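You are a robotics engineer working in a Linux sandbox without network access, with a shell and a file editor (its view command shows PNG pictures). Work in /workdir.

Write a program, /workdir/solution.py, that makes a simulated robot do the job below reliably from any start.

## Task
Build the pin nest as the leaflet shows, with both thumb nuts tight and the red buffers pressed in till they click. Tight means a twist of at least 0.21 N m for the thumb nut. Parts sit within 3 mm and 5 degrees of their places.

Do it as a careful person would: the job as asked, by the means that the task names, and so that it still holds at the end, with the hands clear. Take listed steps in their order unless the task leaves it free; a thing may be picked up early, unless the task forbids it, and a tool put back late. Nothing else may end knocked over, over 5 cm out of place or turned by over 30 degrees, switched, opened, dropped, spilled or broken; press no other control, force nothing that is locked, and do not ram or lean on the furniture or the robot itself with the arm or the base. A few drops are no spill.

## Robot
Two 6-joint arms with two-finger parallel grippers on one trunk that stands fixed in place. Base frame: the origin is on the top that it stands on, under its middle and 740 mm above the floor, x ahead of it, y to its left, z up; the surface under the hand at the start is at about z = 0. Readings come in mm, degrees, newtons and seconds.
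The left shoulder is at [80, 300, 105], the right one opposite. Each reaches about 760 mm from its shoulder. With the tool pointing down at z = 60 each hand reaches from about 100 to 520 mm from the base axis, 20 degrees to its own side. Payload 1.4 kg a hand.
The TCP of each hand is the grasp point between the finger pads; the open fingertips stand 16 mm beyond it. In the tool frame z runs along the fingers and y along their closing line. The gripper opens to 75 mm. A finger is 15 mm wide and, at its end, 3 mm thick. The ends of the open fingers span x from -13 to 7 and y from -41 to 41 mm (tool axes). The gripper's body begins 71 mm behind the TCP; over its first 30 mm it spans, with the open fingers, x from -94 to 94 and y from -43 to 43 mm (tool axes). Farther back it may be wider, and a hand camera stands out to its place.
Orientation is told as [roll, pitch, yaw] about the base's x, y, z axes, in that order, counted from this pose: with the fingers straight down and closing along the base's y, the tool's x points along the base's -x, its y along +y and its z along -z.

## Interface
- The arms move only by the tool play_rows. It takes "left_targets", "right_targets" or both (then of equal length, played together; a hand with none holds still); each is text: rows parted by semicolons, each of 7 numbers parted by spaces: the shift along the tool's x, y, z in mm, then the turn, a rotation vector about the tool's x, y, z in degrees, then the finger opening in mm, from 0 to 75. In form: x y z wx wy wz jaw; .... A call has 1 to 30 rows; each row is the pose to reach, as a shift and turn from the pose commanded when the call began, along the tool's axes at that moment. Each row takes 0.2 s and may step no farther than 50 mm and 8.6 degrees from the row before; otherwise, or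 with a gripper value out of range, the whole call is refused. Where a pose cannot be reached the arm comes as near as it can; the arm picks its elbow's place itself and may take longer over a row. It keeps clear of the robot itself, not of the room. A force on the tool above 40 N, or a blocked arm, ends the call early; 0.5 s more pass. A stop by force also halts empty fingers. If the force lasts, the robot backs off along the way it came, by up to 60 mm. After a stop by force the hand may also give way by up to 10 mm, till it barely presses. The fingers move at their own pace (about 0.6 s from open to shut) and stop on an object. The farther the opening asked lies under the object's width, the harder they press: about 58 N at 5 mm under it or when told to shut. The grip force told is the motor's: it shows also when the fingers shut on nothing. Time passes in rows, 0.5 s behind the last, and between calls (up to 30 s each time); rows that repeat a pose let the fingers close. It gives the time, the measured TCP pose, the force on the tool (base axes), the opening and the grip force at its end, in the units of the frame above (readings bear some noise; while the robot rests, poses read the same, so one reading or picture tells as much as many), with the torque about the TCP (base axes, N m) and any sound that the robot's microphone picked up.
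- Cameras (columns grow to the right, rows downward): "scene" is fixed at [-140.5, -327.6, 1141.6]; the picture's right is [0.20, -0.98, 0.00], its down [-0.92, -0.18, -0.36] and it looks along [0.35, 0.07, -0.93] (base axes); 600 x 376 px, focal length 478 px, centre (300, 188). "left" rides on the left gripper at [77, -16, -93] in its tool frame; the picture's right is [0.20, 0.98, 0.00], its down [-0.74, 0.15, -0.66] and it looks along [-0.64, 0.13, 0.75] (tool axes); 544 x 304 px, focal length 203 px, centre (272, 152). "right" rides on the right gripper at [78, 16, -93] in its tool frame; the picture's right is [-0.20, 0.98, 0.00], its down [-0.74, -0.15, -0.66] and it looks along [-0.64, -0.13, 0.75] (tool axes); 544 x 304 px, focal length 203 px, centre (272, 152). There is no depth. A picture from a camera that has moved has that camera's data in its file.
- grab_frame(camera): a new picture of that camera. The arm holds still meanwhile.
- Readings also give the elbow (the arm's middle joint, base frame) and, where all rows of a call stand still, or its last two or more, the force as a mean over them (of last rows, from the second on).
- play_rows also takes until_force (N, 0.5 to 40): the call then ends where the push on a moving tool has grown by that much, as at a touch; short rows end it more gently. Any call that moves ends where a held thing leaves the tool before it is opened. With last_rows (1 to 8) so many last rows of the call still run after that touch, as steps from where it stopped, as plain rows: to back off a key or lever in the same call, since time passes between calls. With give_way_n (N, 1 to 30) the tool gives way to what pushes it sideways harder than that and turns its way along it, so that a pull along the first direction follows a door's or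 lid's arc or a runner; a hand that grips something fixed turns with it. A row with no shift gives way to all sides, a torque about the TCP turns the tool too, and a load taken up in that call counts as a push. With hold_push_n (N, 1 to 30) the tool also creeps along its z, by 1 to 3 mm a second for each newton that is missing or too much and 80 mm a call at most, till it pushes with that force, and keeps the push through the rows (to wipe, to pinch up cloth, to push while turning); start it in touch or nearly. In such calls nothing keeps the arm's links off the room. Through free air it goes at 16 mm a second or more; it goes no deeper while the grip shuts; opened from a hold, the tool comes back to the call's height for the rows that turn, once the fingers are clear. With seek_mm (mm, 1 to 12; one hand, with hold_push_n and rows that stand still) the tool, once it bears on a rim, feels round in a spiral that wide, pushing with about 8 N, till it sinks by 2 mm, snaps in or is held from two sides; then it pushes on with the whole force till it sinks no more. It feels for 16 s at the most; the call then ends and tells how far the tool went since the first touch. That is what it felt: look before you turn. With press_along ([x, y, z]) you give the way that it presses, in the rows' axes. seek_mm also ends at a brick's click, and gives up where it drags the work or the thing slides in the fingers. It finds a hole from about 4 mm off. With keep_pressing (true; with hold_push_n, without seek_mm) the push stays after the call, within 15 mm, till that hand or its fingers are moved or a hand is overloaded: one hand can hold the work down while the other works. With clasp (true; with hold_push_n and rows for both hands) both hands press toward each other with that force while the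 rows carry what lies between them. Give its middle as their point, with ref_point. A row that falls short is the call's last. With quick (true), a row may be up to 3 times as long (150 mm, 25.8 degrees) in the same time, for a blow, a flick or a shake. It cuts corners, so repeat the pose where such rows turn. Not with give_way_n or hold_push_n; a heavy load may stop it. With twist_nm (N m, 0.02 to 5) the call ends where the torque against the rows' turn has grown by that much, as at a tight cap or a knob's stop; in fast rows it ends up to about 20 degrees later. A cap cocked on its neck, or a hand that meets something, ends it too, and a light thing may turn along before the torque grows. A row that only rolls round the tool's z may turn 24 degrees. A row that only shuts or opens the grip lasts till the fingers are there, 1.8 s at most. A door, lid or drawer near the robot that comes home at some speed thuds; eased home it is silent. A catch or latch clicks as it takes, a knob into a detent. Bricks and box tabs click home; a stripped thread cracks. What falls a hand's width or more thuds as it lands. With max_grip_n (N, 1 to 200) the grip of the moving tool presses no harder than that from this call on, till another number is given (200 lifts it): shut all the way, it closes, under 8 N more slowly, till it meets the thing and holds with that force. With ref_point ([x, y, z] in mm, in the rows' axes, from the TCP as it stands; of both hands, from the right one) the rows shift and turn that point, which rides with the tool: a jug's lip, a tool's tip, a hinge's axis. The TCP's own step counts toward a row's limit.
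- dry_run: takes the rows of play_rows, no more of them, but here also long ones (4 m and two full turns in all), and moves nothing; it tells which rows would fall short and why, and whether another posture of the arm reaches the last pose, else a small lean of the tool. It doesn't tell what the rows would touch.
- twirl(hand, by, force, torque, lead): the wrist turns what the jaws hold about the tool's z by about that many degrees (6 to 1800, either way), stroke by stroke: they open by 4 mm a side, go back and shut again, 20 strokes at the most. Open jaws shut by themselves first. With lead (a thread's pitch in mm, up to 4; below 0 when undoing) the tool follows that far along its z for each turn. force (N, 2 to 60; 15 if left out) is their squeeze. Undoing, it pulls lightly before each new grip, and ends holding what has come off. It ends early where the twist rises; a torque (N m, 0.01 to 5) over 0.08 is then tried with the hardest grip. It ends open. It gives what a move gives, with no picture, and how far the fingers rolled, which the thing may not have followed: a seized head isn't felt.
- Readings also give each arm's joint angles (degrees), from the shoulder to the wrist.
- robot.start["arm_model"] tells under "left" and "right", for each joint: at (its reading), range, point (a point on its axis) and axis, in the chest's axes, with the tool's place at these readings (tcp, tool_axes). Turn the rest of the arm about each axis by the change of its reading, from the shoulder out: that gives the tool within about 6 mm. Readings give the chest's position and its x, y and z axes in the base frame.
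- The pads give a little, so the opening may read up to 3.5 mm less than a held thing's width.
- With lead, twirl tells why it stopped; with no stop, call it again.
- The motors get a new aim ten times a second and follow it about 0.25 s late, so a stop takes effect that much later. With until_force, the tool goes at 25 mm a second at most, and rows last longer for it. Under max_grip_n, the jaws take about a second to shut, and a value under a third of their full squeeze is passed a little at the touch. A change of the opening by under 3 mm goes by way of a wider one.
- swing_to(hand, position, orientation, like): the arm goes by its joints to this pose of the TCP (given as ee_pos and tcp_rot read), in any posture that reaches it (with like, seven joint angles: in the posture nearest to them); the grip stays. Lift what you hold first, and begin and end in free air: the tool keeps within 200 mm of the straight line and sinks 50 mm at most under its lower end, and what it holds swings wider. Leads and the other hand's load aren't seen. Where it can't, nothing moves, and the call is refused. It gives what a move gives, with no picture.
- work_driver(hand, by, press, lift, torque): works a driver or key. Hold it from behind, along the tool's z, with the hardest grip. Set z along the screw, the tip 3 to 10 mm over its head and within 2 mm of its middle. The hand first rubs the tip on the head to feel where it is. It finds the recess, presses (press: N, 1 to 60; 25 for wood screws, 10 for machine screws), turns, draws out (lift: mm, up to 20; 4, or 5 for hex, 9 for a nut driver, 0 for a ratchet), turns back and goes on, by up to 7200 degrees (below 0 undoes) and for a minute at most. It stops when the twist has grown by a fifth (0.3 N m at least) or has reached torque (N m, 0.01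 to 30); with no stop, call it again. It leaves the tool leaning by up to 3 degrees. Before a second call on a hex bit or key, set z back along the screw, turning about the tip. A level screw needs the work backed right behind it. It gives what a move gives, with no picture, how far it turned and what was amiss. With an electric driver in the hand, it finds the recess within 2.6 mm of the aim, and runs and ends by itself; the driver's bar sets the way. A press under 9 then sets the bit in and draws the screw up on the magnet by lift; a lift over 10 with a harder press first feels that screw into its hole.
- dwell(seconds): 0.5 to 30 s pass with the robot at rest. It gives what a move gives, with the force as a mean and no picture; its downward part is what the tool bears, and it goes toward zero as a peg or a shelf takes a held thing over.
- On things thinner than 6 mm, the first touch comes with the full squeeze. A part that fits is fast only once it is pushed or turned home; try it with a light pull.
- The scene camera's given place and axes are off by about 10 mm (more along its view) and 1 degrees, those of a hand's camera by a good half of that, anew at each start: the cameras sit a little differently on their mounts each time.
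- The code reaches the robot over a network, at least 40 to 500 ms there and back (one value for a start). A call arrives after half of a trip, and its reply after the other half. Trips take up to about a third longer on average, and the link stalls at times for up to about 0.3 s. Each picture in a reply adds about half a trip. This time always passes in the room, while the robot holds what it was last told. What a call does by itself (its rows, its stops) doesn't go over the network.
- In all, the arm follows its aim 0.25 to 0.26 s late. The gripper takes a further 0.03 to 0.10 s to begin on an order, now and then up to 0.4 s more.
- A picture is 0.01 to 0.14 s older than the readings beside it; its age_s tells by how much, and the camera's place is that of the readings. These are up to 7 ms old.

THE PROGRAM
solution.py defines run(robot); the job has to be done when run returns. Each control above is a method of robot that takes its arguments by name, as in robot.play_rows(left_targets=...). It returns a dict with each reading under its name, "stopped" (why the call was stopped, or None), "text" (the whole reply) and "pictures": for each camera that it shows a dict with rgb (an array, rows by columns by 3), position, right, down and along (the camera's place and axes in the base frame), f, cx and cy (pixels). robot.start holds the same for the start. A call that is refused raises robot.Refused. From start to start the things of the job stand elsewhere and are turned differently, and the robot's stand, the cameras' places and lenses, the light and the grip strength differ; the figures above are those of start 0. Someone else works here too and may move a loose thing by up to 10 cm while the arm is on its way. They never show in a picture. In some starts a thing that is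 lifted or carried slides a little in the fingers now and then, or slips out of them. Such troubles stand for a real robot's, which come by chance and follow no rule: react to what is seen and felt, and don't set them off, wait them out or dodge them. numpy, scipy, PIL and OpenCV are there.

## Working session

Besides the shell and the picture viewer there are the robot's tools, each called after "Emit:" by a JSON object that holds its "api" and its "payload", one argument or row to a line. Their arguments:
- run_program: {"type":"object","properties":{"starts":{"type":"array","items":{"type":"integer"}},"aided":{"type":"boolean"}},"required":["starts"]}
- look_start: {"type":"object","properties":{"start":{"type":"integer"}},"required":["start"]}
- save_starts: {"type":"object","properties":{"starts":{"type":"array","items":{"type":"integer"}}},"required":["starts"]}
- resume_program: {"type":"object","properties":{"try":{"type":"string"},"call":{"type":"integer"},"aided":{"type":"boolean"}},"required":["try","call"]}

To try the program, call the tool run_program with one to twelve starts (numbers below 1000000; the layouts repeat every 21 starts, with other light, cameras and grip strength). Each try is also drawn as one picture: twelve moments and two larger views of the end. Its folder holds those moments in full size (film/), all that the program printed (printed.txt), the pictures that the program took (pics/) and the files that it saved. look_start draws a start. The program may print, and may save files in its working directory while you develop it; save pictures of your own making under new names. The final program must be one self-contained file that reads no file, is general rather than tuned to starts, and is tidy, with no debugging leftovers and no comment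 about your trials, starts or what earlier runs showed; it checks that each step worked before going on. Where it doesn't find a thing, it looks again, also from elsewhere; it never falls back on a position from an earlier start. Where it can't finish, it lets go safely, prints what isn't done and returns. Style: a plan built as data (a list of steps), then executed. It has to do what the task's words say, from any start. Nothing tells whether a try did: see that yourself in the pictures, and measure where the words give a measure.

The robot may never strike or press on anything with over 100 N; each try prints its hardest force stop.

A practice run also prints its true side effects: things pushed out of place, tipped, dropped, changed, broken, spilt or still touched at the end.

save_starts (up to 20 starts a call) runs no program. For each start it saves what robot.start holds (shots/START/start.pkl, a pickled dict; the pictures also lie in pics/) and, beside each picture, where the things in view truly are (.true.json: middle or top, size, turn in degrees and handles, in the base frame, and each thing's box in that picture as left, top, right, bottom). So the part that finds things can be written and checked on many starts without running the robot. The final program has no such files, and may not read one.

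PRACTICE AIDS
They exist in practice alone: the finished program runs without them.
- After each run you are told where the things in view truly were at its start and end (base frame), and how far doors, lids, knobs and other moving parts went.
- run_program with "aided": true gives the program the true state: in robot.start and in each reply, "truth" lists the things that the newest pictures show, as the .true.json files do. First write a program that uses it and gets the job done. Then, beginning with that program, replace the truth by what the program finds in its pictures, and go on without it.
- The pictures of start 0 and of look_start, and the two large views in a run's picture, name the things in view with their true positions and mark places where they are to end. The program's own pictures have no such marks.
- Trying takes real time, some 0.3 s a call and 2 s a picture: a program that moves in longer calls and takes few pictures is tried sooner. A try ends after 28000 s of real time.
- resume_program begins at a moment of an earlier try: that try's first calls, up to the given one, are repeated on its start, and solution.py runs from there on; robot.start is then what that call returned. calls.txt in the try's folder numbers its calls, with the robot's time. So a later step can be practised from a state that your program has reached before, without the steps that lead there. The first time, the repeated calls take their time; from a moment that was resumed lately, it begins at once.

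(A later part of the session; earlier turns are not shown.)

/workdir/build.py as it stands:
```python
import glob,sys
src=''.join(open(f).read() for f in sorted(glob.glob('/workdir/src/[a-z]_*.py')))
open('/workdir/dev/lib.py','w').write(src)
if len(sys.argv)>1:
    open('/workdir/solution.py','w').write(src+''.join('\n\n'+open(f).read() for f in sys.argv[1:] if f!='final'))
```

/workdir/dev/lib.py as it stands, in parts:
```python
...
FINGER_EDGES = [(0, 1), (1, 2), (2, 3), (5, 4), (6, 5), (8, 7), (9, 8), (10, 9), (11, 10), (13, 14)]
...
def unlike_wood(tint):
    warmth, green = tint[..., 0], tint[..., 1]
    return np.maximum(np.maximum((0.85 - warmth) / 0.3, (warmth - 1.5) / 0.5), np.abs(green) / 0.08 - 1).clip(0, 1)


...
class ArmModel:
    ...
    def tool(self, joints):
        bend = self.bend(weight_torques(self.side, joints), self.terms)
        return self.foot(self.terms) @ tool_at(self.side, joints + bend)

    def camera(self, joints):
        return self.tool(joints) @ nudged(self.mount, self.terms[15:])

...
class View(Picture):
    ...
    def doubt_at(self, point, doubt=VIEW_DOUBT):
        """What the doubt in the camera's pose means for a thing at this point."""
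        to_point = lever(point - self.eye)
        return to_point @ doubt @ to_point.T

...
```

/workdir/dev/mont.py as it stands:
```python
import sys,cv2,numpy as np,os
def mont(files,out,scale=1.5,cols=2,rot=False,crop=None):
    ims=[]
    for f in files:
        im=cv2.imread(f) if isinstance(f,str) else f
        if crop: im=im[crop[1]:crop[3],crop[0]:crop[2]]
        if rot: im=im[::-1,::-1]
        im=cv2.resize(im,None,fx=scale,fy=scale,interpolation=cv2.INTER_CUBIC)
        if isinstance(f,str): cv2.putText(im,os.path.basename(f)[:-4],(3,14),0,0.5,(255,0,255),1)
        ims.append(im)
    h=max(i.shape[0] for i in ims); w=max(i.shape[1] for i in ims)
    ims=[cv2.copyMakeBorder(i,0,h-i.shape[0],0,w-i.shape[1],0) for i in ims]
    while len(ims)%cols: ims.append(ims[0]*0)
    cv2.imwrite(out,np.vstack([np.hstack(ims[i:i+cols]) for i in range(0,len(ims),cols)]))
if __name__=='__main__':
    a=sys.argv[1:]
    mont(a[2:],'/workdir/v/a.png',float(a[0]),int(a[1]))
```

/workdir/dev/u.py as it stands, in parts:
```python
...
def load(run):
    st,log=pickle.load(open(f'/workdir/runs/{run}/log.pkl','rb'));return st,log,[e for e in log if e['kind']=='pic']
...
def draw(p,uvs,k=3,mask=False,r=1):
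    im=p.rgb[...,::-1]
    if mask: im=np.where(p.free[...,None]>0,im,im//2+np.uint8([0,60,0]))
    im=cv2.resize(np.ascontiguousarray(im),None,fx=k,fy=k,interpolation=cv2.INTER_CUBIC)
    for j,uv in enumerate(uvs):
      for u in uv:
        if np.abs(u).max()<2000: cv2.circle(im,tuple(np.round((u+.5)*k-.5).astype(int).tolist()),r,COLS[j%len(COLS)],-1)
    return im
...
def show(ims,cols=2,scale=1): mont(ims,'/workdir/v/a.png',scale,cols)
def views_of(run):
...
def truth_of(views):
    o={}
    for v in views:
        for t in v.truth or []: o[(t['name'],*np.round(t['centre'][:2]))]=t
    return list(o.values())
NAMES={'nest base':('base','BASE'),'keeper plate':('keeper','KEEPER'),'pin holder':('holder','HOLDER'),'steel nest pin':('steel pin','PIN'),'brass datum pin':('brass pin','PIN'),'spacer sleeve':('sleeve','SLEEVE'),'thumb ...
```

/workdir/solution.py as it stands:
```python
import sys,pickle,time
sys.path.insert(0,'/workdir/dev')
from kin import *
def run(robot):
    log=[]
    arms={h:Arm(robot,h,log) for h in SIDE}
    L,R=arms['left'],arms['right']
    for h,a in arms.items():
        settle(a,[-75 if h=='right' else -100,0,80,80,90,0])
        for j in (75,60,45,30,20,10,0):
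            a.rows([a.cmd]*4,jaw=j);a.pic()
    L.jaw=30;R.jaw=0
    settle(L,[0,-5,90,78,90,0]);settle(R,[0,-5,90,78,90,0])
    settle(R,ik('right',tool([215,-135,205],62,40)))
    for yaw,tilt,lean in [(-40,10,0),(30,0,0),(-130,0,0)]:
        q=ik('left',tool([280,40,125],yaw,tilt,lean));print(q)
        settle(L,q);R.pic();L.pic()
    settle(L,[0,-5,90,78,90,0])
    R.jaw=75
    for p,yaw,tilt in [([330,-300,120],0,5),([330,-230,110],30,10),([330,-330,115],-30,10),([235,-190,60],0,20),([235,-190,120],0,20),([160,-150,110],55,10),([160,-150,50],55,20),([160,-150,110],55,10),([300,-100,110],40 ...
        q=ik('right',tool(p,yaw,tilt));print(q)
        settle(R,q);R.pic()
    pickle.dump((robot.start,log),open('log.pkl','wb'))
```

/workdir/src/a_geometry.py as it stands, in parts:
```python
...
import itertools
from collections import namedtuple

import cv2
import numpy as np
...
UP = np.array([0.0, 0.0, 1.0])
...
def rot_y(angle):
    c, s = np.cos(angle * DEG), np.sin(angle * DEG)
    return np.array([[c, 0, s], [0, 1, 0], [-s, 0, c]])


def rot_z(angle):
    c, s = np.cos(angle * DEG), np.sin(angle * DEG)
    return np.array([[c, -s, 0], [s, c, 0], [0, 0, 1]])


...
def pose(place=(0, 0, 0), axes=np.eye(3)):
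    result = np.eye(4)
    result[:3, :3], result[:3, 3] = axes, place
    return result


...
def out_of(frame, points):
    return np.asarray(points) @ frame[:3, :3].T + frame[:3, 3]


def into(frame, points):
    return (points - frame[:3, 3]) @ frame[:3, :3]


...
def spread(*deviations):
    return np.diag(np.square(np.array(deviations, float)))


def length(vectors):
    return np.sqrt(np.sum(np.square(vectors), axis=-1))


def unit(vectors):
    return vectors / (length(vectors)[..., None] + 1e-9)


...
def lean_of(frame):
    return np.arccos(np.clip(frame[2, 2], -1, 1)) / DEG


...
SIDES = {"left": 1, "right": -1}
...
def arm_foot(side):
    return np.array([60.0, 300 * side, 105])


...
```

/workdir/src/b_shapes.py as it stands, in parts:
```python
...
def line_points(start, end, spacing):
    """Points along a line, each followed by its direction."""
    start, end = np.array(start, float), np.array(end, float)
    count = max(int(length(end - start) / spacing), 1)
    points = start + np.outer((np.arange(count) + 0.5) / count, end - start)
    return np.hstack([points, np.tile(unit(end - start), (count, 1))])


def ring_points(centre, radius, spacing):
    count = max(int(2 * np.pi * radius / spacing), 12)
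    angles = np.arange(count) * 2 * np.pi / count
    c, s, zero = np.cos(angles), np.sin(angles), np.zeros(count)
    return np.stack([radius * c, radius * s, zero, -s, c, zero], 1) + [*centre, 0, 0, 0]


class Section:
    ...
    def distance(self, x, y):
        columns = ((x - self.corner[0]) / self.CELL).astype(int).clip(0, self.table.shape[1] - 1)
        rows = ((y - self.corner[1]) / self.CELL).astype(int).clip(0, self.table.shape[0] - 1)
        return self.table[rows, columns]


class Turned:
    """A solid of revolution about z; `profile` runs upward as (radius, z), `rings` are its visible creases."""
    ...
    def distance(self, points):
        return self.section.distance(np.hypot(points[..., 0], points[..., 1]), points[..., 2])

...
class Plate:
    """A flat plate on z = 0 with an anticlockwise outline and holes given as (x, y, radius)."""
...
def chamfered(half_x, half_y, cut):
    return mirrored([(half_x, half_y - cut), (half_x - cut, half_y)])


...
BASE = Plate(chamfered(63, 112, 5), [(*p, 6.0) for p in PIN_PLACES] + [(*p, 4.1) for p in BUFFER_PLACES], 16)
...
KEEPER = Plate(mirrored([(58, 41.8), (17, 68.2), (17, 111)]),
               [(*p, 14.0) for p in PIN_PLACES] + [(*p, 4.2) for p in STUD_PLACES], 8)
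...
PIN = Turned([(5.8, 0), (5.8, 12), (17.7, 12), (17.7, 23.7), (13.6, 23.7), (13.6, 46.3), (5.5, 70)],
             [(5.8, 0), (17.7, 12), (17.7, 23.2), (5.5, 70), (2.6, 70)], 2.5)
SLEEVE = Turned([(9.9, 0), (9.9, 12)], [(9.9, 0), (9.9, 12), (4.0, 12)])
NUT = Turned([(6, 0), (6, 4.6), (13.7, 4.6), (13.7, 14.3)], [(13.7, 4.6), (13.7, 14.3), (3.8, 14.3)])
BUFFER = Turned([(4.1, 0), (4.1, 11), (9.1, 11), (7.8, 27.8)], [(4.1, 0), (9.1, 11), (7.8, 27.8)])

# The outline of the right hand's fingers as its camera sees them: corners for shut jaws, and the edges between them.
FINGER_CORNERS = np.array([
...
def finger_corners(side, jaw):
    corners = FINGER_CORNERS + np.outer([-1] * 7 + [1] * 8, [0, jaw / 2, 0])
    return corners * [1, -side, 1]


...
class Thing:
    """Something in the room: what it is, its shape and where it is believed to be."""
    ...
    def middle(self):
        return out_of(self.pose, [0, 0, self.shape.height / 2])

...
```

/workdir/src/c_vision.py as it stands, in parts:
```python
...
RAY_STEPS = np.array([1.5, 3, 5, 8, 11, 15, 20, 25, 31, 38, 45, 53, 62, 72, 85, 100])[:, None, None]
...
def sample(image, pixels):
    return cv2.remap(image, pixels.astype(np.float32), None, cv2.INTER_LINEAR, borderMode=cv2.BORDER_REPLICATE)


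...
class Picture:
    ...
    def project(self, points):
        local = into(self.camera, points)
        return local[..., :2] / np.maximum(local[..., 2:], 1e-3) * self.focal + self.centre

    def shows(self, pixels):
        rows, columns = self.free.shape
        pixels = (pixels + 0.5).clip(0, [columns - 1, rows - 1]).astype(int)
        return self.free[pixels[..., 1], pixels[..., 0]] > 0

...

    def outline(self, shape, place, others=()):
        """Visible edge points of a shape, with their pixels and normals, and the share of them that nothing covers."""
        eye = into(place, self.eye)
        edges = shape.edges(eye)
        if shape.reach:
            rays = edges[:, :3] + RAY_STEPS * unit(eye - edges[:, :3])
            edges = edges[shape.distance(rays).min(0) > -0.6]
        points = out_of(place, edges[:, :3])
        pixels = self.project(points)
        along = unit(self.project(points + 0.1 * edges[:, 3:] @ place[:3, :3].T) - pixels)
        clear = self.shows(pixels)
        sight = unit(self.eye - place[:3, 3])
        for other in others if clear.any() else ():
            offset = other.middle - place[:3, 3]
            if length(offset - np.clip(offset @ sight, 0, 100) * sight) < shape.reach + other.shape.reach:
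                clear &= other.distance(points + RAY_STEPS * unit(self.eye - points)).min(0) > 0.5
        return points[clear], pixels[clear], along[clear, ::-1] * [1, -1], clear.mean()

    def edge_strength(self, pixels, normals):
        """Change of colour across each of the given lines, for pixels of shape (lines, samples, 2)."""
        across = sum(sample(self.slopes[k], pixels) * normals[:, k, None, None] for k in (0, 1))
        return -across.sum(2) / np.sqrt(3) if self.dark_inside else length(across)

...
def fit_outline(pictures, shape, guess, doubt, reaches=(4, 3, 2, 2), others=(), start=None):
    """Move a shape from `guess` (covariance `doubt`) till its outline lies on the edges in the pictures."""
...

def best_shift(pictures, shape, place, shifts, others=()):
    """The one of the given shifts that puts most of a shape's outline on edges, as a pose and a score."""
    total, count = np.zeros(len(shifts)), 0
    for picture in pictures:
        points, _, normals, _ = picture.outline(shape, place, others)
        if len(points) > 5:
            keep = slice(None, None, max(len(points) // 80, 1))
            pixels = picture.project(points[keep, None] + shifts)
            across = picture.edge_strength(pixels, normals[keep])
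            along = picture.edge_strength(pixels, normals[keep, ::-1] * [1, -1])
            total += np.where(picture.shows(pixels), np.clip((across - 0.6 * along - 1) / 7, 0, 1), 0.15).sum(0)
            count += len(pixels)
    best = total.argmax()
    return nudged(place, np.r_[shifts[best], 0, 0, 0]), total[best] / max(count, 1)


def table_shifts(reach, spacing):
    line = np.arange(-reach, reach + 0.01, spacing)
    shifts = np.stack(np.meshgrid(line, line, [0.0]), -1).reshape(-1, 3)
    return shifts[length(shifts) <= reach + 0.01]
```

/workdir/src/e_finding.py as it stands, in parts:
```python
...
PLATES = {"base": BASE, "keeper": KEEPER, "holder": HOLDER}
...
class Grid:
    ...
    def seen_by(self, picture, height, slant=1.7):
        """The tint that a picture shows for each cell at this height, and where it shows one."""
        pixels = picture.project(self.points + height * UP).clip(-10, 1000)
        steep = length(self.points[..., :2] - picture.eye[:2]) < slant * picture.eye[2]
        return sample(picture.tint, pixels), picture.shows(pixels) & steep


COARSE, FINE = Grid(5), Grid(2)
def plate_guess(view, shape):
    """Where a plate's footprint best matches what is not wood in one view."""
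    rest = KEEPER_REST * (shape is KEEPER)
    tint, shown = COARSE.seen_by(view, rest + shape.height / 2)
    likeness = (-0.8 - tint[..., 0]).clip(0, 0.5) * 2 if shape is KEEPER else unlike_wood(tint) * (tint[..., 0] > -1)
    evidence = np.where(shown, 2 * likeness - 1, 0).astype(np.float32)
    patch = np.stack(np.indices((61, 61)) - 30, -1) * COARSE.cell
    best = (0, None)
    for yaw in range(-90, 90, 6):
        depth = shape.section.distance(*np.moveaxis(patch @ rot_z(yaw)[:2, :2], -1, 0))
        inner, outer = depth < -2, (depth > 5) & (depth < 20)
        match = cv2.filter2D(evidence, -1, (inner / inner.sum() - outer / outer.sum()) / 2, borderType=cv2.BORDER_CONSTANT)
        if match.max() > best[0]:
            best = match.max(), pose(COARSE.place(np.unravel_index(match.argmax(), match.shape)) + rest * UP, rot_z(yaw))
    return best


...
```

View /workdir/v/a.png

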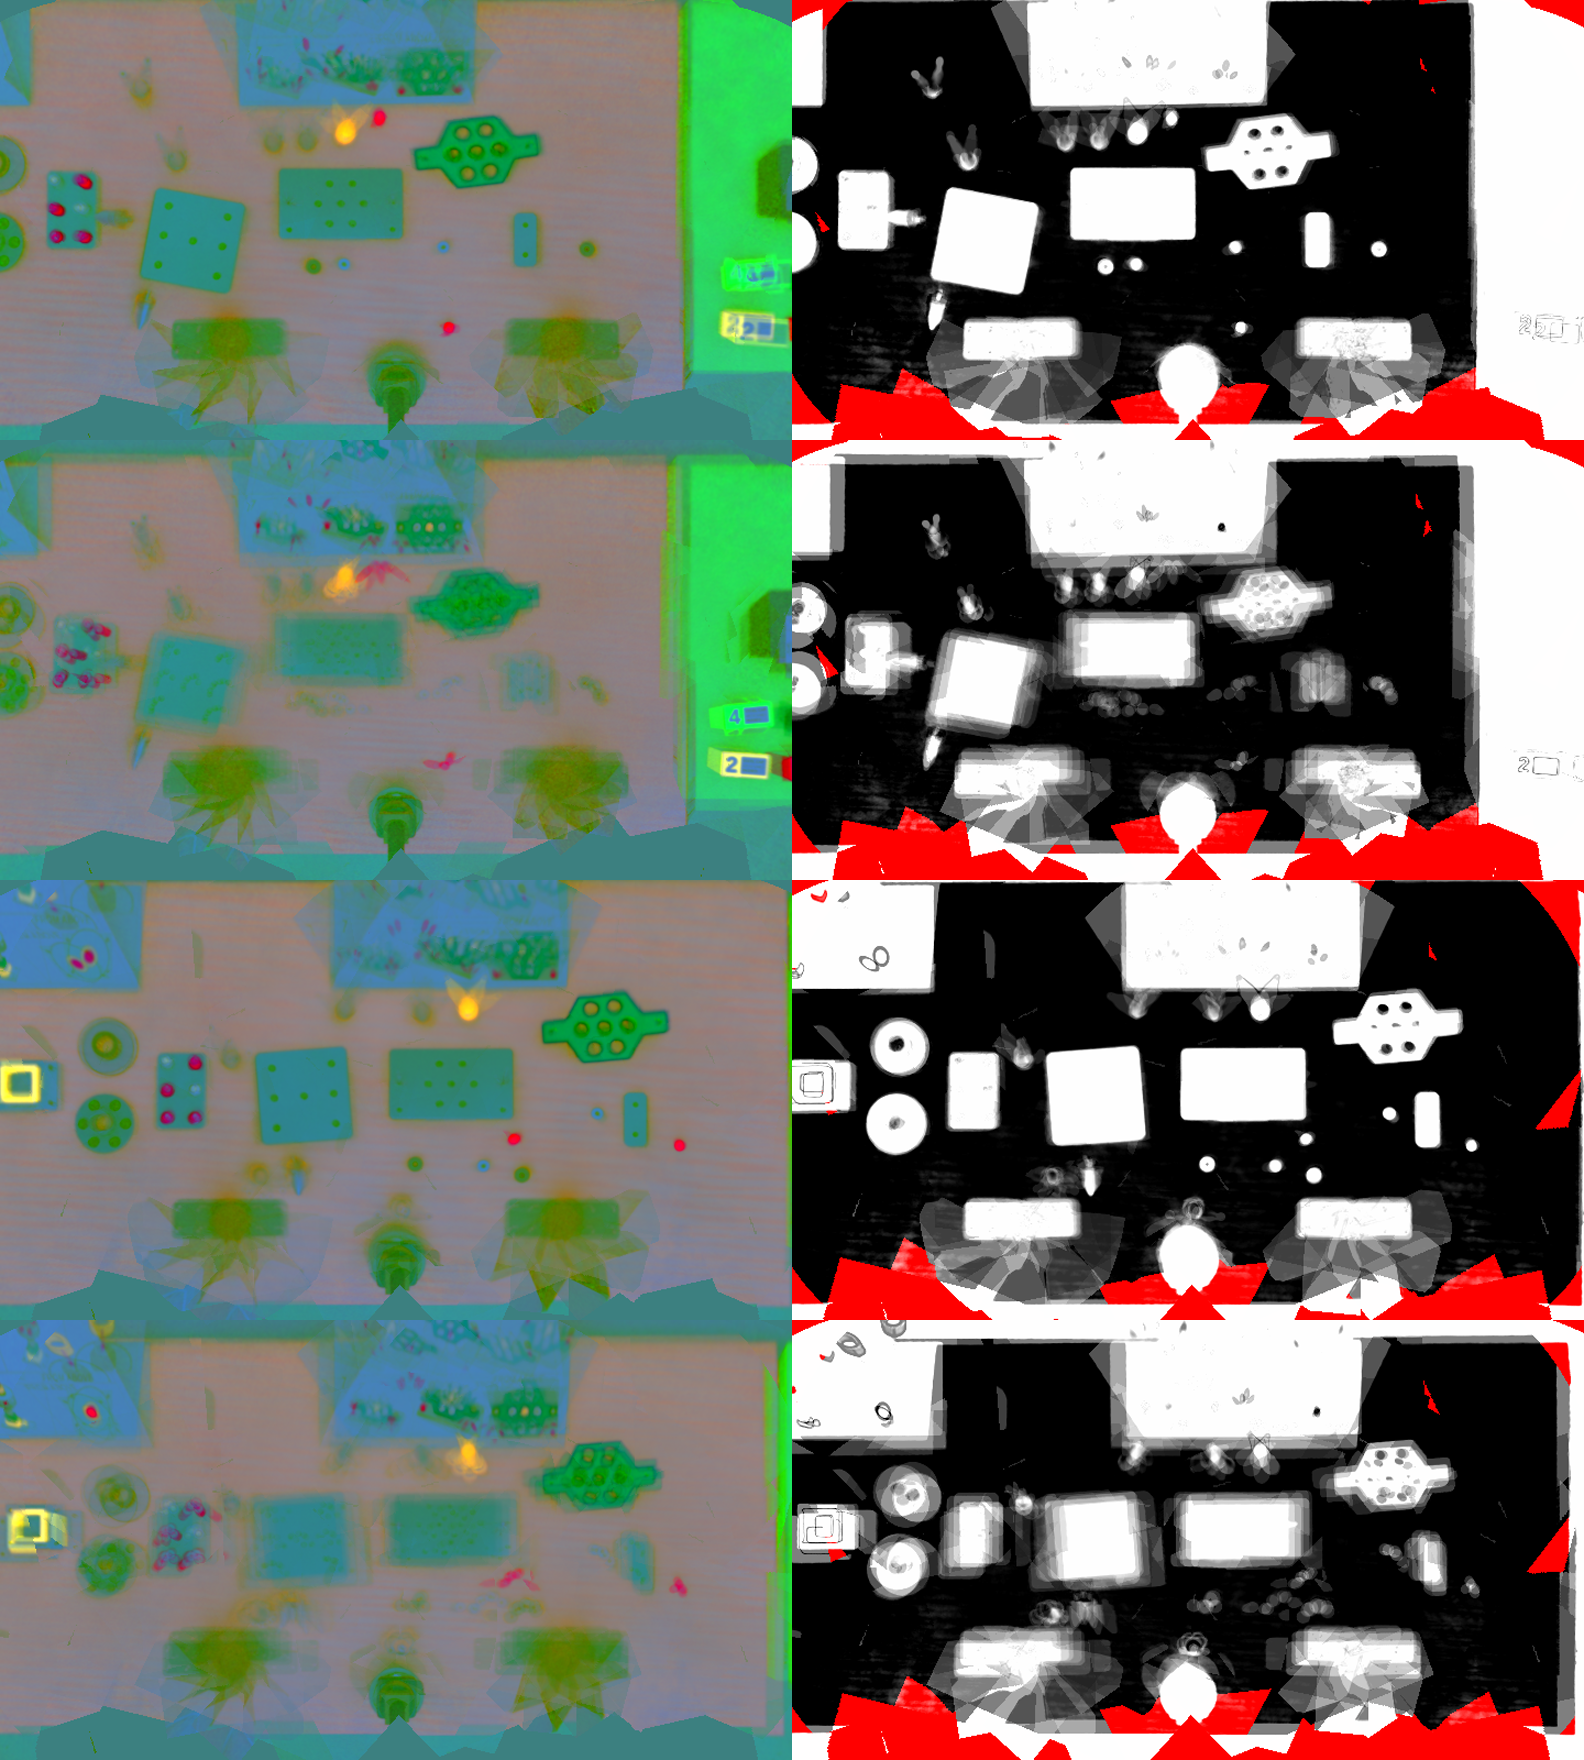

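```bash
cd /workdir/src
python3 - <<'EOF'
s=open('c_vision.py').read()
a=s.index('    def outline(self');b=s.index('    def edge_strength')
s=s[:a]+'''    def contour(self, shape, place):
        """The edge points of a shape that face the camera, with their pixels and normals."""
        eye = into(place, self.eye)
        edges = shape.edges(eye)
        if shape.reach:
            rays = edges[:, :3] + RAY_STEPS * unit(eye - edges[:, :3])
            edges = edges[shape.distance(rays).min(0) > -0.6]
        points = out_of(place, edges[:, :3])
        pixels = self.project(points)
        along = unit(self.project(points + 0.1 * edges[:, 3:] @ place[:3, :3].T) - pixels)
        return points, pixels, along[:, ::-1] * [1, -1]

    def outline(self, shape, place, others=()):
        """The part of a contour that nothing covers, and its share of the whole."""
        points, pixels, normals = self.contour(shape, place)
        clear = self.shows(pixels)
        sight = unit(self.eye - place[:3, 3])
        for other in others if clear.any() else ():
            offset = other.middle - place[:3, 3]
            if length(offset - np.clip(offset @ sight, 0, 100) * sight) < shape.reach + other.shape.reach:
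                clear &= other.distance(points + RAY_STEPS * unit(self.eye - points)).min(0) > 0.5
        return points[clear], pixels[clear], normals[clear], clear.mean()

    @cached_property
    def line_maps(self):
        """For eight directions, how clearly an edge runs that way near each pixel; -1 where nothing is shown."""
        along = [length(self.slopes[0] * np.cos(a) + self.slopes[1] * np.sin(a)) for a in np.arange(8) * np.pi / 8]
        clarity = [np.clip((along[k] - 0.7 * along[k - 4] - 1) / 6, 0, 1) for k in range(8)]
        cross = cv2.getStructuringElement(cv2.MORPH_CROSS, (3, 3))
        return np.int8([np.where(self.free, 100 * cv2.dilate(one.astype(np.float32), cross), -1) for one in clarity])

    def shifted_scores(self, shape, place, shifts):
        """How much of a contour lies on edges for each shift of it; NaN where too little is shown."""
        points, _, normals = self.contour(shape, place)
        keep = slice(None, None, max(len(points) // 60, 1))
        directions = np.round(np.arctan2(normals[keep, 1], normals[keep, 0]) * 8 / np.pi).astype(int) % 8
        pixels = (self.project(points[keep] + shifts[:, None]) + 0.5).clip(0, 2 * self.centre).astype(int)
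        values = self.line_maps[directions, pixels[..., 1], pixels[..., 0]]
        shown = (values >= 0).sum(1)
        return np.where(shown > 0.55 * len(directions), values.clip(0).sum(1) / (100 * shown + 300), np.nan)

'''+s[b:]
a=s.index('def best_shift');b=s.index('def table_shifts')
s=s[:a]+s[b:]
open('c_vision.py','w').write(s)
s=open('a_geometry.py').read()
s=s.replace("from collections import namedtuple\n","from collections import namedtuple\nfrom functools import cached_property\n")
open('a_geometry.py','w').write(s)
s=open('b_shapes.py').read()
s=s.replace('''# The outline of the right''','''MOUNTING_PLATE = Plate(chamfered(37, 101, 3), [], 20)
ARM_FOOT = Turned([(48, 0), (48, 150)], [(48, 0)])
MAST = Turned([(54, 0), (54, 70), (45, 70), (45, 400)], [(54, 0)])

# The outline of the right''')
open('b_shapes.py','w').write(s)
EOF
cat >> e_finding.py <<'EOF'


def lying(axis_height, droop):
    """Poses of a turned part on its side with its middle over the origin, one for each way it may point."""
    return lambda shape: [pose((0, 0, axis_height), rot_z(yaw) @ rot_y(90 + droop)) @ pose((0, 0, -shape.height / 2))
                          for yaw in range(0, 360, 12)]


def ramp(values, none, full):
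    return np.clip((values - none) / (full - none), 0, 1)


Kind = namedtuple("Kind", "shape count colour colour_heights on_its_side")
KINDS = {
    "brass pin": Kind(PIN, 1, lambda t: ramp(t[..., 0], 1.3, 1.7) * ramp(t[..., 1], -0.12, -0.05),
                      (30, 40, 50), lying(15.5, 9)),
    "steel pin": Kind(PIN, 6, lambda t: ramp(t[..., 0], 1.15, 0.7) * ramp(t[..., 0], -0.7, -0.3),
                      (45, 58, 68), lying(15.5, 9)),
    "sleeve": Kind(SLEEVE, 2, lambda t: ramp(t[..., 0], 0.8, 0.5) * ramp(t[..., 2], -0.5, -0.1),
                   (12,), lying(10, 0)),
    "nut": Kind(NUT, 2, lambda t: ramp(t[..., 0], 0.9, 0.6) * ramp(t[..., 2], 0.1, -0.25),
                (14,), lying(14, 0)),
    "buffer": Kind(BUFFER, 2, lambda t: ramp(t[..., 0], 0.8, 1.2) * ramp(t[..., 1], -0.12, -0.25),
                   (20, 26), lying(9, 0)),
}


def robot_parts():
    feet = [pose(arm_foot(side) * [1, 1, 0]) for side in SIDES.values()]
    return ([Thing("mounting plate", MOUNTING_PLATE, foot) for foot in feet]
            + [Thing("arm", ARM_FOOT, foot) for foot in feet] + [Thing("mast", MAST, pose())])


def floor_under(points, things):
    """Height of the table, or of a plate among the things, under each point."""
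    floor = np.zeros(points.shape[:-1])
    for thing in things:
        if isinstance(thing.shape, Plate) and thing.shape is not KEEPER:
            x, y, _ = np.moveaxis(into(thing.pose, points), -1, 0)
            on_it = (np.abs(x) < thing.shape.outline[:, 0].max()) & (np.abs(y) < thing.shape.outline[:, 1].max())
            floor[on_it] = thing.shape.height
    return floor


def fused(views, feature, heights):
    """Mean over the views of a feature of the tint that they show for each cell, and how many show it."""
    total, count = np.zeros(FINE.shape), np.zeros(FINE.shape)
    for view in views:
        tint, shown = FINE.seen_by(view, heights)
        total += feature(tint) * shown
        count += shown
    return total / np.maximum(count, 1), count


def blurred(cells, radius):
    return cv2.GaussianBlur(cells.astype(np.float32), (0, 0), radius / FINE.cell)


def near_views(views, point, most=7):
    inside = [view for view in views if np.all(np.abs(view.project(point) - view.centre) < view.centre + 40)]
    return sorted(inside, key=lambda view: length(view.eye - point) + 200 * (not view.shows(view.project(point))))[:most]


def upper_mean(scores):
    """Mean of the better part of the scores along the first axis, as some views may be blocked."""
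    ranked = -np.sort(-scores, 0)
    weights = np.isfinite(ranked) * np.exp(-np.arange(len(ranked)) / 3).reshape(-1, *[1] * (ranked.ndim - 1))
    return np.nansum(ranked * weights, 0) / (weights.sum(0) + 0.1)


def sweep(views, shape, rests, points, most):
    """The best poses of a shape, tried in each of its resting poses at each of the points."""
    scores, postures = np.zeros(len(points)), np.zeros(len(points), int)
    tiles = points[:, :2] // 80 @ [1000, 1]
    for tile in np.unique(tiles):
        members = np.flatnonzero(tiles == tile)
        centre = points[members].mean(0)
        chosen = near_views(views, centre, 7 if len(rests) == 1 else 4)
        if chosen:
            tried = upper_mean(np.array([[view.shifted_scores(shape, pose(centre) @ rest, points[members] - centre)
                                          for rest in rests] for view in chosen]))
            scores[members], postures[members] = tried.max(0), tried.argmax(0)
    found = []
    while len(found) < most and scores.max(initial=0) > 0.25:
        best = scores.argmax()
        found.append(pose(points[best]) @ rests[postures[best]])
        scores[length(points - points[best]) < 0.7 * shape.radius] = 0
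    return found


def resting_doubt(place, shift):
    """Covariance for a part that rests on something and may be `shift` off."""
    if lean_of(place) < 20:
        return spread(shift, shift, 0.7, 0.3, 0.3, 0.3)
    return spread(shift, shift, 2.5, 4, 4, 8)


def colour_match(view, kind, place):
    """How much of the part's surface has its colour in a view."""
    shape = kind.shape
    radii = 0.7 * np.interp(kind.colour_heights, shape.profile[:, 1], shape.profile[:, 0])
    spots = np.vstack([ring_points((0, 0, z), radius, 9)[:, :3] for z, radius in zip(kind.colour_heights, radii)])
    pixels = view.project(out_of(place, spots))
    shown = view.shows(pixels)
    return kind.colour(sample(view.tint, pixels[None])[0])[shown].mean() if shown.any() else 0.0


def judge(views, kind, place, others):
    """How surely the views show a part at this pose, from 0 to 1."""
    scores = [np.nan]
    for view in views:
        fit = fit_outline([view], kind.shape, place, view.doubt_at(place[:3, 3]), (2, 2), others)
        if fit.seen > 0.45:
            scores.append(fit.score * ramp(colour_match(view, kind, fit.pose), 0.1, 0.7))
    return float(upper_mean(np.array(scores)))


def find_parts(views, wanted, known, region=True):
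    """Look for loose parts in the views: `wanted` tells how many of each kind, `known` what else is there."""
    floor = floor_under(FINE.points, [thing for thing in known if thing.shape is not BASE])
    foreign, count = fused(views, unlike_wood, 12)
    vacant = region & (count > 0) & ((blurred(foreign, 20) < 0.8) | (floor > 0))
    vacant[::2, ::2] = vacant[1::2, 1::2] = False
    found = []
    for on_its_side, (name, number) in itertools.product((False, True), wanted.items()):
        kind = KINDS[name]
        number -= sum(thing.kind == name for thing in found)
        if number <= 0:
            continue
        others = [*known, *found]
        rests = kind.on_its_side(kind.shape) if on_its_side else [pose()]
        heights = [kind.shape.radius] if on_its_side else kind.colour_heights
        coloured = blurred(np.mean([fused(views, kind.colour, floor[..., None] + z)[0] for z in heights], 0), 4)
        cells = vacant & (coloured > 0.4)
        points = FINE.points[cells] + floor[cells, None] * UP
        for other in others:
            points = points[other.distance(points + 9 * UP) > 0.6 * kind.shape.radius]
        candidates = []
        for guess in sweep(views, kind.shape, rests, points, number + 8):
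            chosen = near_views(views, guess[:3, 3])
            place = fit_outline(chosen, kind.shape, guess, resting_doubt(guess, 3), (3, 2, 2), others).pose
            candidates.append((judge(chosen, kind, place, others), Thing(name, kind.shape, place)))
        print(name, on_its_side, len(points), [(round(a, 2), t.middle.round().astype(int).tolist()) for a, t in sorted(candidates, key=lambda c: -c[0])[:number + 2]])
        for sureness, thing in sorted(candidates, key=lambda candidate: -candidate[0]):
            if number and sureness > 0.45 and all(other.distance(thing.middle) > 4 for other in found):
                found.append(thing)
                number -= 1
    return found
EOF
cd ..; python3 build.py; cd dev; cat > m8.py <<'EOF'
from u import *
D=pickle.load(open('m4.pkl','rb'));SH={k:getattr(lib,s) for k,s in NAMES.values()}
for run in sys.argv[1:]:
    models,views=views_of(run);tr=truth_of(views);d=D[run]
    for v,c in zip(views,d['cams']): v.camera=c
    known=[Thing(k,SH[k],p) for k,p in d['things'] if k in PLATES]+robot_parts();t=time.time()
    F=find_parts(views,{k:v.count for k,v in KINDS.items()},known);print(run,len(F),time.time()-t)
    for t in tr:
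        if t['name'] in NAMES and NAMES[t['name']][0] in KINDS:
            c=out_of(d['G'],t['centre']);e=min([length(f.middle-c) for f in F if f.kind==NAMES[t['name']][0]] or [999])
            if e>2.5: print('   MISS',t['name'],c,t['tilt'],e)
EOF
python3 m8.py 006_start21 006_start22 006_start23 006_start24
```

```text
brass pin False 375 [(0.8, [155, 19, 36]), (0.37, [162, 28, 35]), (0.31, [165, 17, 34])]
steel pin False 71561 [(0.74, [104, -142, 36]), (0.73, [166, -214, 35]), (0.72, [457, -310, 34]), (0.72, [271, 108, 34]), (0.69, [424, -147, 34]), (0.69, [443, 32, 34]), (0.41, [392, 743, 35]), (0.4, [371, 327, 35])]
sleeve False 17527 [(0.83, [172, -420, 5]), (0.71, [60, -458, 6]), (0.62, [342, 216, 7]), (0.59, [291, 159, 6])]
nut False 9848 [(0.88, [165, -349, 7]), (0.86, [134, -466, 7]), (0.5, [393, 743, 7]), (0.46, [219, 626, 7])]
buffer False 116 [(0.79, [271, -696, 14]), (0.79, [271, -696, 15]), (0.7, [57, -696, 14]), (0.7, [57, -694, 14])]
006_start21 13 16.117568731307983
   MISS push-in buffer [ 269.84 -694.2    15.  ] 0 2.61571928301898
brass pin False 493 [(0.74, [436, 91, 34]), (0.46, [425, 89, 36]), (0.42, [445, 88, 35])]
steel pin False 57241 [(0.77, [384, 397, 34]), (0.75, [420, 160, 34]), (0.73, [417, 221, 34]), (0.65, [513, 462, 34]), (0.47, [247, 692, 35]), (0.46, [512, -125, 32]), (0.45, [498, 16, 34]), (0.44, [222, 689, 34])]
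sleeve False 13880 [(0.87, [230, -87, 5]), (0.85, [198, 93, 6]), (0.65, [353, 622, 8]), (0.54, [349, 618, 7])]
nut False 9642 [(0.88, [226, -348, 7]), (0.87, [194, 149, 7]), (0.53, [388, 721, 7]), (0.51, [200, 713, 7])]
buffer False 184 [(0.83, [463, 29, 13]), (0.83, [463, 29, 13]), (0.8, [84, -97, 14]), (0.63, [348, 563, 12])]
006_start22 13 14.037346839904785
   MISS steel nest pin [116.34 457.6   16.  ] 99 269.3385588073997
   MISS steel nest pin [281.38 510.49  16.  ] 99 153.88113794743867
   MISS push-in buffer [462.06  29.37  15.  ] 0 2.5364895382939903
brass pin False 521 [(0.74, [442, -133, 35]), (0.42, [451, -132, 36]), (0.42, [431, -130, 35])]
steel pin False 66089 [(0.78, [351, 298, 35]), (0.77, [84, -11, 36]), (0.76, [142, 247, 36]), (0.73, [435, -50, 35]), (0.72, [441, 93, 34]), (0.45, [376, 523, 35]), (0.39, [499, -296, 35]), (0.38, [210, 504, 34])]
sleeve False 15015 [(0.86, [159, -160, 6]), (0.83, [254, -367, 7]), (0.67, [347, 414, 8]), (0.64, [297, 361, 8])]
nut False 9237 [(0.9, [142, -230, 9]), (0.89, [162, -36, 8]), (0.58, [369, -362, 8]), (0.5, [225, 889, 8])]
buffer False 97 [(0.82, [208, -215, 14]), (0.82, [196, -516, 14]), (0.81, [196, -517, 14]), (0.73, [212, -219, 11])]
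steel pin True 49707 [(0.73, [141, 179, 16]), (0.56, [497, 845, 18]), (0.56, [495, 825, 15])]
006_start23 13 43.53525471687317
brass pin False 389 [(0.77, [297, 93, 34]), (0.37, [293, 84, 35]), (0.33, [305, 86, 35])]
steel pin False 68683 [(0.77, [218, -464, 35]), (0.74, [134, -137, 35]), (0.74, [97, -49, 36]), (0.72, [120, 49, 36]), (0.7, [446, -106, 34]), (0.7, [138, -209, 35]), (0.47, [230, 625, 35]), (0.44, [511, -374, 34])]
sleeve False 16107 [(0.84, [425, -329, 5]), (0.83, [191, -232, 5]), (0.7, [295, 165, 7]), (0.67, [347, 219, 8])]
nut False 9357 [(0.87, [432, -245, 6]), (0.77, [124, -700, 7]), (0.73, [124, -706, 7]), (0.53, [315, 756, 7])]
buffer False 117 [(0.8, [153, -352, 14]), (0.69, [65, -472, 14]), (0.61, [153, -357, 12]), (0.56, [343, 170, 12])]
006_start24 13 13.742127418518066
```

```bash
cd /workdir/src
python3 - <<'EOF'
s=open('e_finding.py').read()
s=s.replace("ramp(t[..., 0], 1.15, 0.7) * ramp(t[..., 0], -0.7, -0.3)","ramp(t[..., 0], 1.0, 0.7) * ramp(t[..., 0], -0.7, -0.3)")
a=s.index('def judge');
s=s[:a]+'''def wood_around(view, shape, place):
    """How much of the ground round a part is bare table in a view."""
    pixels = view.project(ring_points(out_of(place, shape.height / 2 * UP) * [1, 1, 0], shape.radius + 8, 6)[:, :3])
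    return np.mean(1 - unlike_wood(sample(view.tint, pixels[None])))


def judge(views, kind, place, others):
    """How surely the views show a part at this pose, from 0 to 1."""
    on_table = floor_under(place[:3, 3][None], others)[0] == 0
    scores = [np.nan]
    for view in views:
        fit = fit_outline([view], kind.shape, place, view.doubt_at(place[:3, 3]), (2, 2), others)
        if fit.seen > 0.45:
            ground = ramp(wood_around(view, kind.shape, place), -0.25, 0.25) if on_table else 0.9
            scores.append(fit.score * ground * ramp(colour_match(view, kind, fit.pose), 0.05, 0.6))
    return float(upper_mean(np.array(scores)))


def find_parts(views, wanted, known, region=True):
    """Look for loose parts in the views: `wanted` tells how many of each kind, `known` what else is there."""
    floor = floor_under(FINE.points, [thing for thing in known if thing.shape is not BASE])
    foreign, count = fused(views, unlike_wood, 12)
    in_reach = np.min([length(FINE.points - arm_foot(side)) for side in SIDES.values()], 0) < 640
    vacant = region & in_reach & (count > 0) & ((blurred(foreign, 20) < 0.7) | (floor > 0))
    vacant[::2, ::2] = vacant[1::2, 1::2] = False
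    found = []
    for on_its_side, (name, number) in itertools.product((False, True), wanted.items()):
        kind = KINDS[name]
        number -= sum(thing.kind == name for thing in found)
        if number <= 0:
            continue
        others = [*known, *found]
        rests = kind.on_its_side(kind.shape) if on_its_side else [pose()]
        heights = [kind.shape.radius] if on_its_side else kind.colour_heights
        coloured = blurred(np.mean([fused(views, kind.colour, floor[..., None] + z)[0] for z in heights], 0), 4)
        cells = vacant & (coloured > (0.45 if on_its_side else 0.25))
        points = FINE.points[cells] + floor[cells, None] * UP
        for other in others:
            points = points[other.distance(points + 9 * UP) > 0.45 * kind.shape.radius]
        candidates = []
        for guess in sweep(views, kind.shape, rests, points, number + 10):
            chosen = near_views(views, guess[:3, 3])
            place = fit_outline(chosen, kind.shape, guess, resting_doubt(guess, 3), (3, 3, 2, 2), others).pose
            candidates.append((judge(chosen, kind, place, others), Thing(name, kind.shape, place)))
        print(name, on_its_side, len(points), [(round(a, 2), t.middle.round().astype(int).tolist()) for a, t in sorted(candidates, key=lambda c: -c[0])[:number + 2]])
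        for sureness, thing in sorted(candidates, key=lambda candidate: -candidate[0]):
            if number and sureness > 0.5 and all(other.distance(thing.middle) > 4 for other in found):
                found.append(thing)
                number -= 1
    return found
'''
s=s.replace('''        pixels = picture.project(self.points + height * UP).clip(-10, 1000)
        steep = length(self.points[..., :2] - picture.eye[:2]) < slant * picture.eye[2]
        return sample(picture.tint, pixels), picture.shows(pixels) & steep
''','''        span = slant * picture.eye[2]
        (x0, x1), (y0, y1) = self.cells(picture.eye + [[-span], [span]])
        window = np.s_[x0:x1 + 1, y0:y1 + 1]
        points = (self.points + height * UP)[window]
        pixels = picture.project(points).clip(-10, 1000)
        return window, sample(picture.tint, pixels), picture.shows(pixels) & (length((points - picture.eye)[..., :2]) < span)
''').replace('"""The tint that a picture shows for each cell at this height, and where it shows one."""','"""A window of cells under a picture, the tint shown for each at this height, and where one is shown."""')
s=s.replace('''    tint, shown = COARSE.seen_by(view, rest + shape.height / 2)''','''    window, tint, shown = COARSE.seen_by(view, rest + shape.height / 2)''')
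s=s.replace('''    evidence = np.where(shown, 2 * likeness - 1, 0).astype(np.float32)
''','''    evidence = np.zeros(COARSE.shape, np.float32)
    evidence[window] = shown * (2 * likeness - 1)
''')
s=s.replace('''        tint, shown = FINE.seen_by(view, heights)
        total += feature(tint) * shown
        count += shown
''','''        window, tint, shown = FINE.seen_by(view, heights)
        total[window] += feature(tint) * shown
        count[window] += shown
''')
open('e_finding.py','w').write(s)
EOF
cd ..; python3 build.py; cd dev; sed -i 's/e>2.5/e>3/' m8.py; python3 m8.py 006_start21 006_start22 006_start23 006_start24 | cut -c1-260
```

```text
brass pin False 562 [(0.8, [155, 19, 36]), (0.41, [162, 27, 34]), (0.36, [164, 18, 34])]
steel pin False 56148 [(0.73, [166, -214, 35]), (0.73, [104, -142, 36]), (0.72, [457, -310, 34]), (0.72, [271, 108, 34]), (0.69, [424, -147, 34]), (0.69, [443, 32, 34]), (0.37, [219, 626, 35]), (0.37, [270, 344, 35])]
sleeve False 17269 [(0.83, [172, -420, 5]), (0.71, [60, -458, 6]), (0.49, [178, -419, 6]), (0.48, [54, -456, 7])]
nut False 12587 [(0.88, [165, -349, 7]), (0.86, [134, -466, 7]), (0.45, [229, 288, 5]), (0.41, [264, 307, 9])]
buffer False 185 [(0.79, [271, -696, 15]), (0.79, [271, -696, 15]), (0.7, [57, -696, 14]), (0.7, [57, -696, 14])]
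006_start21 13 12.07461667060852
brass pin False 532 [(0.74, [436, 91, 34]), (0.45, [425, 89, 36]), (0.43, [444, 89, 35])]
steel pin False 50553 [(0.77, [384, 397, 34]), (0.76, [420, 160, 34]), (0.73, [417, 221, 34]), (0.66, [509, 461, 33]), (0.65, [513, 462, 34]), (0.47, [247, 692, 35]), (0.46, [513, -125, 32]), (0.42, [222, 690, 34])]
sleeve False 14776 [(0.87, [230, -87, 5]), (0.85, [198, 93, 6]), (0.55, [226, -81, 6]), (0.51, [273, 839, 6])]
nut False 13987 [(0.88, [226, -348, 7]), (0.87, [194, 149, 7]), (0.5, [198, 715, 8]), (0.47, [239, 688, 8])]
buffer False 240 [(0.83, [463, 29, 13]), (0.83, [463, 29, 13]), (0.8, [84, -97, 14]), (0.65, [86, -92, 14])]
steel pin True 22978 [(0.76, [282, 512, 15]), (0.72, [116, 459, 16]), (0.5, [394, 693, 11]), (0.45, [272, 887, 18])]
006_start22 13 29.679211139678955
   MISS steel nest pin [511.34 460.34  35.  ] 0 3.4845006360926796
brass pin False 802 [(0.74, [442, -133, 35]), (0.48, [435, -130, 34]), (0.4, [453, -130, 36])]
steel pin False 58298 [(0.78, [351, 298, 35]), (0.76, [142, 247, 36]), (0.75, [84, -11, 36]), (0.73, [435, -50, 35]), (0.71, [441, 93, 34]), (0.5, [429, -52, 35]), (0.41, [197, 523, 34]), (0.39, [499, -296, 35])]
sleeve False 15934 [(0.86, [159, -160, 6]), (0.83, [254, -367, 7]), (0.57, [356, 422, 5]), (0.48, [165, -161, 7])]
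nut False 12479 [(0.9, [142, -230, 9]), (0.89, [162, -36, 8]), (0.47, [276, 510, 6]), (0.47, [222, 859, 7])]
buffer False 161 [(0.82, [208, -215, 14]), (0.82, [196, -517, 14]), (0.81, [196, -517, 14]), (0.41, [203, -206, 14])]
steel pin True 24440 [(0.73, [141, 179, 16]), (0.47, [238, 804, 11]), (0.44, [214, 832, 23])]
006_start23 13 29.994892120361328
brass pin False 601 [(0.77, [297, 93, 34]), (0.42, [303, 100, 33]), (0.4, [294, 83, 36])]
steel pin False 53070 [(0.77, [218, -464, 35]), (0.74, [134, -137, 35]), (0.73, [97, -49, 36]), (0.7, [446, -106, 34]), (0.7, [138, -209, 35]), (0.7, [120, 49, 36]), (0.45, [230, 619, 36]), (0.44, [508, -373, 35])]
sleeve False 16028 [(0.84, [425, -329, 5]), (0.83, [191, -232, 5]), (0.49, [356, 161, 3]), (0.47, [198, -233, 6])]
nut False 12386 [(0.87, [432, -245, 6]), (0.79, [124, -700, 7]), (0.78, [124, -700, 7]), (0.44, [271, 353, 7])]
buffer False 189 [(0.8, [153, -352, 13]), (0.8, [153, -353, 13]), (0.69, [65, -472, 14]), (0.41, [72, -474, 13])]
006_start24 13 12.509356021881104
```

```bash
cd /workdir/dev; cat > m9.py <<'EOF'
from u import *
D=pickle.load(open('m4.pkl','rb'));run='007_start16';models,views=views_of(run);d=D[run];d5=D['005_start16']
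for h,m in models.items(): m.terms=d5['terms'][h]
st,log,pics=load(run)
order=[e for h in SIDES for e in pics if e['side']==h]
V={id(e):v for e,v in zip(order,views)}
def box(x0,x1,y0,y1,z0,z1):
    c=np.array(list(itertools.product((x0,x1),(y0,y1),(z0,z1))),float)
    return np.vstack([line_points(a,b,3)[:,:3] for a,b in itertools.combinations(c,2) if (a!=b).sum()==1])
ims=[]
for k in (14,16,18):
    a,b=V[id(pics[k])],V[id(pics[k+1])]
    for v,o in((a,b),(b,a)):
        v.camera=v.model.camera(v.joints);T=o.model.tool(o.joints);s=o.model.side;jaw=30 if s>0 else 0
        F=finger_corners(s,jaw);F=np.vstack([line_points(F[i],F[j],3)[:,:3] for i,j in FINGER_EDGES])
        ims.append(draw(v,[v.project(out_of(T,P)) for P in (box(-94,94,-43,43,-101,-71),F,o.model.mount[None,:3,3])],1.6))
show(ims,2)
EOF
python3 m9.py
```

```text
(no output)
```

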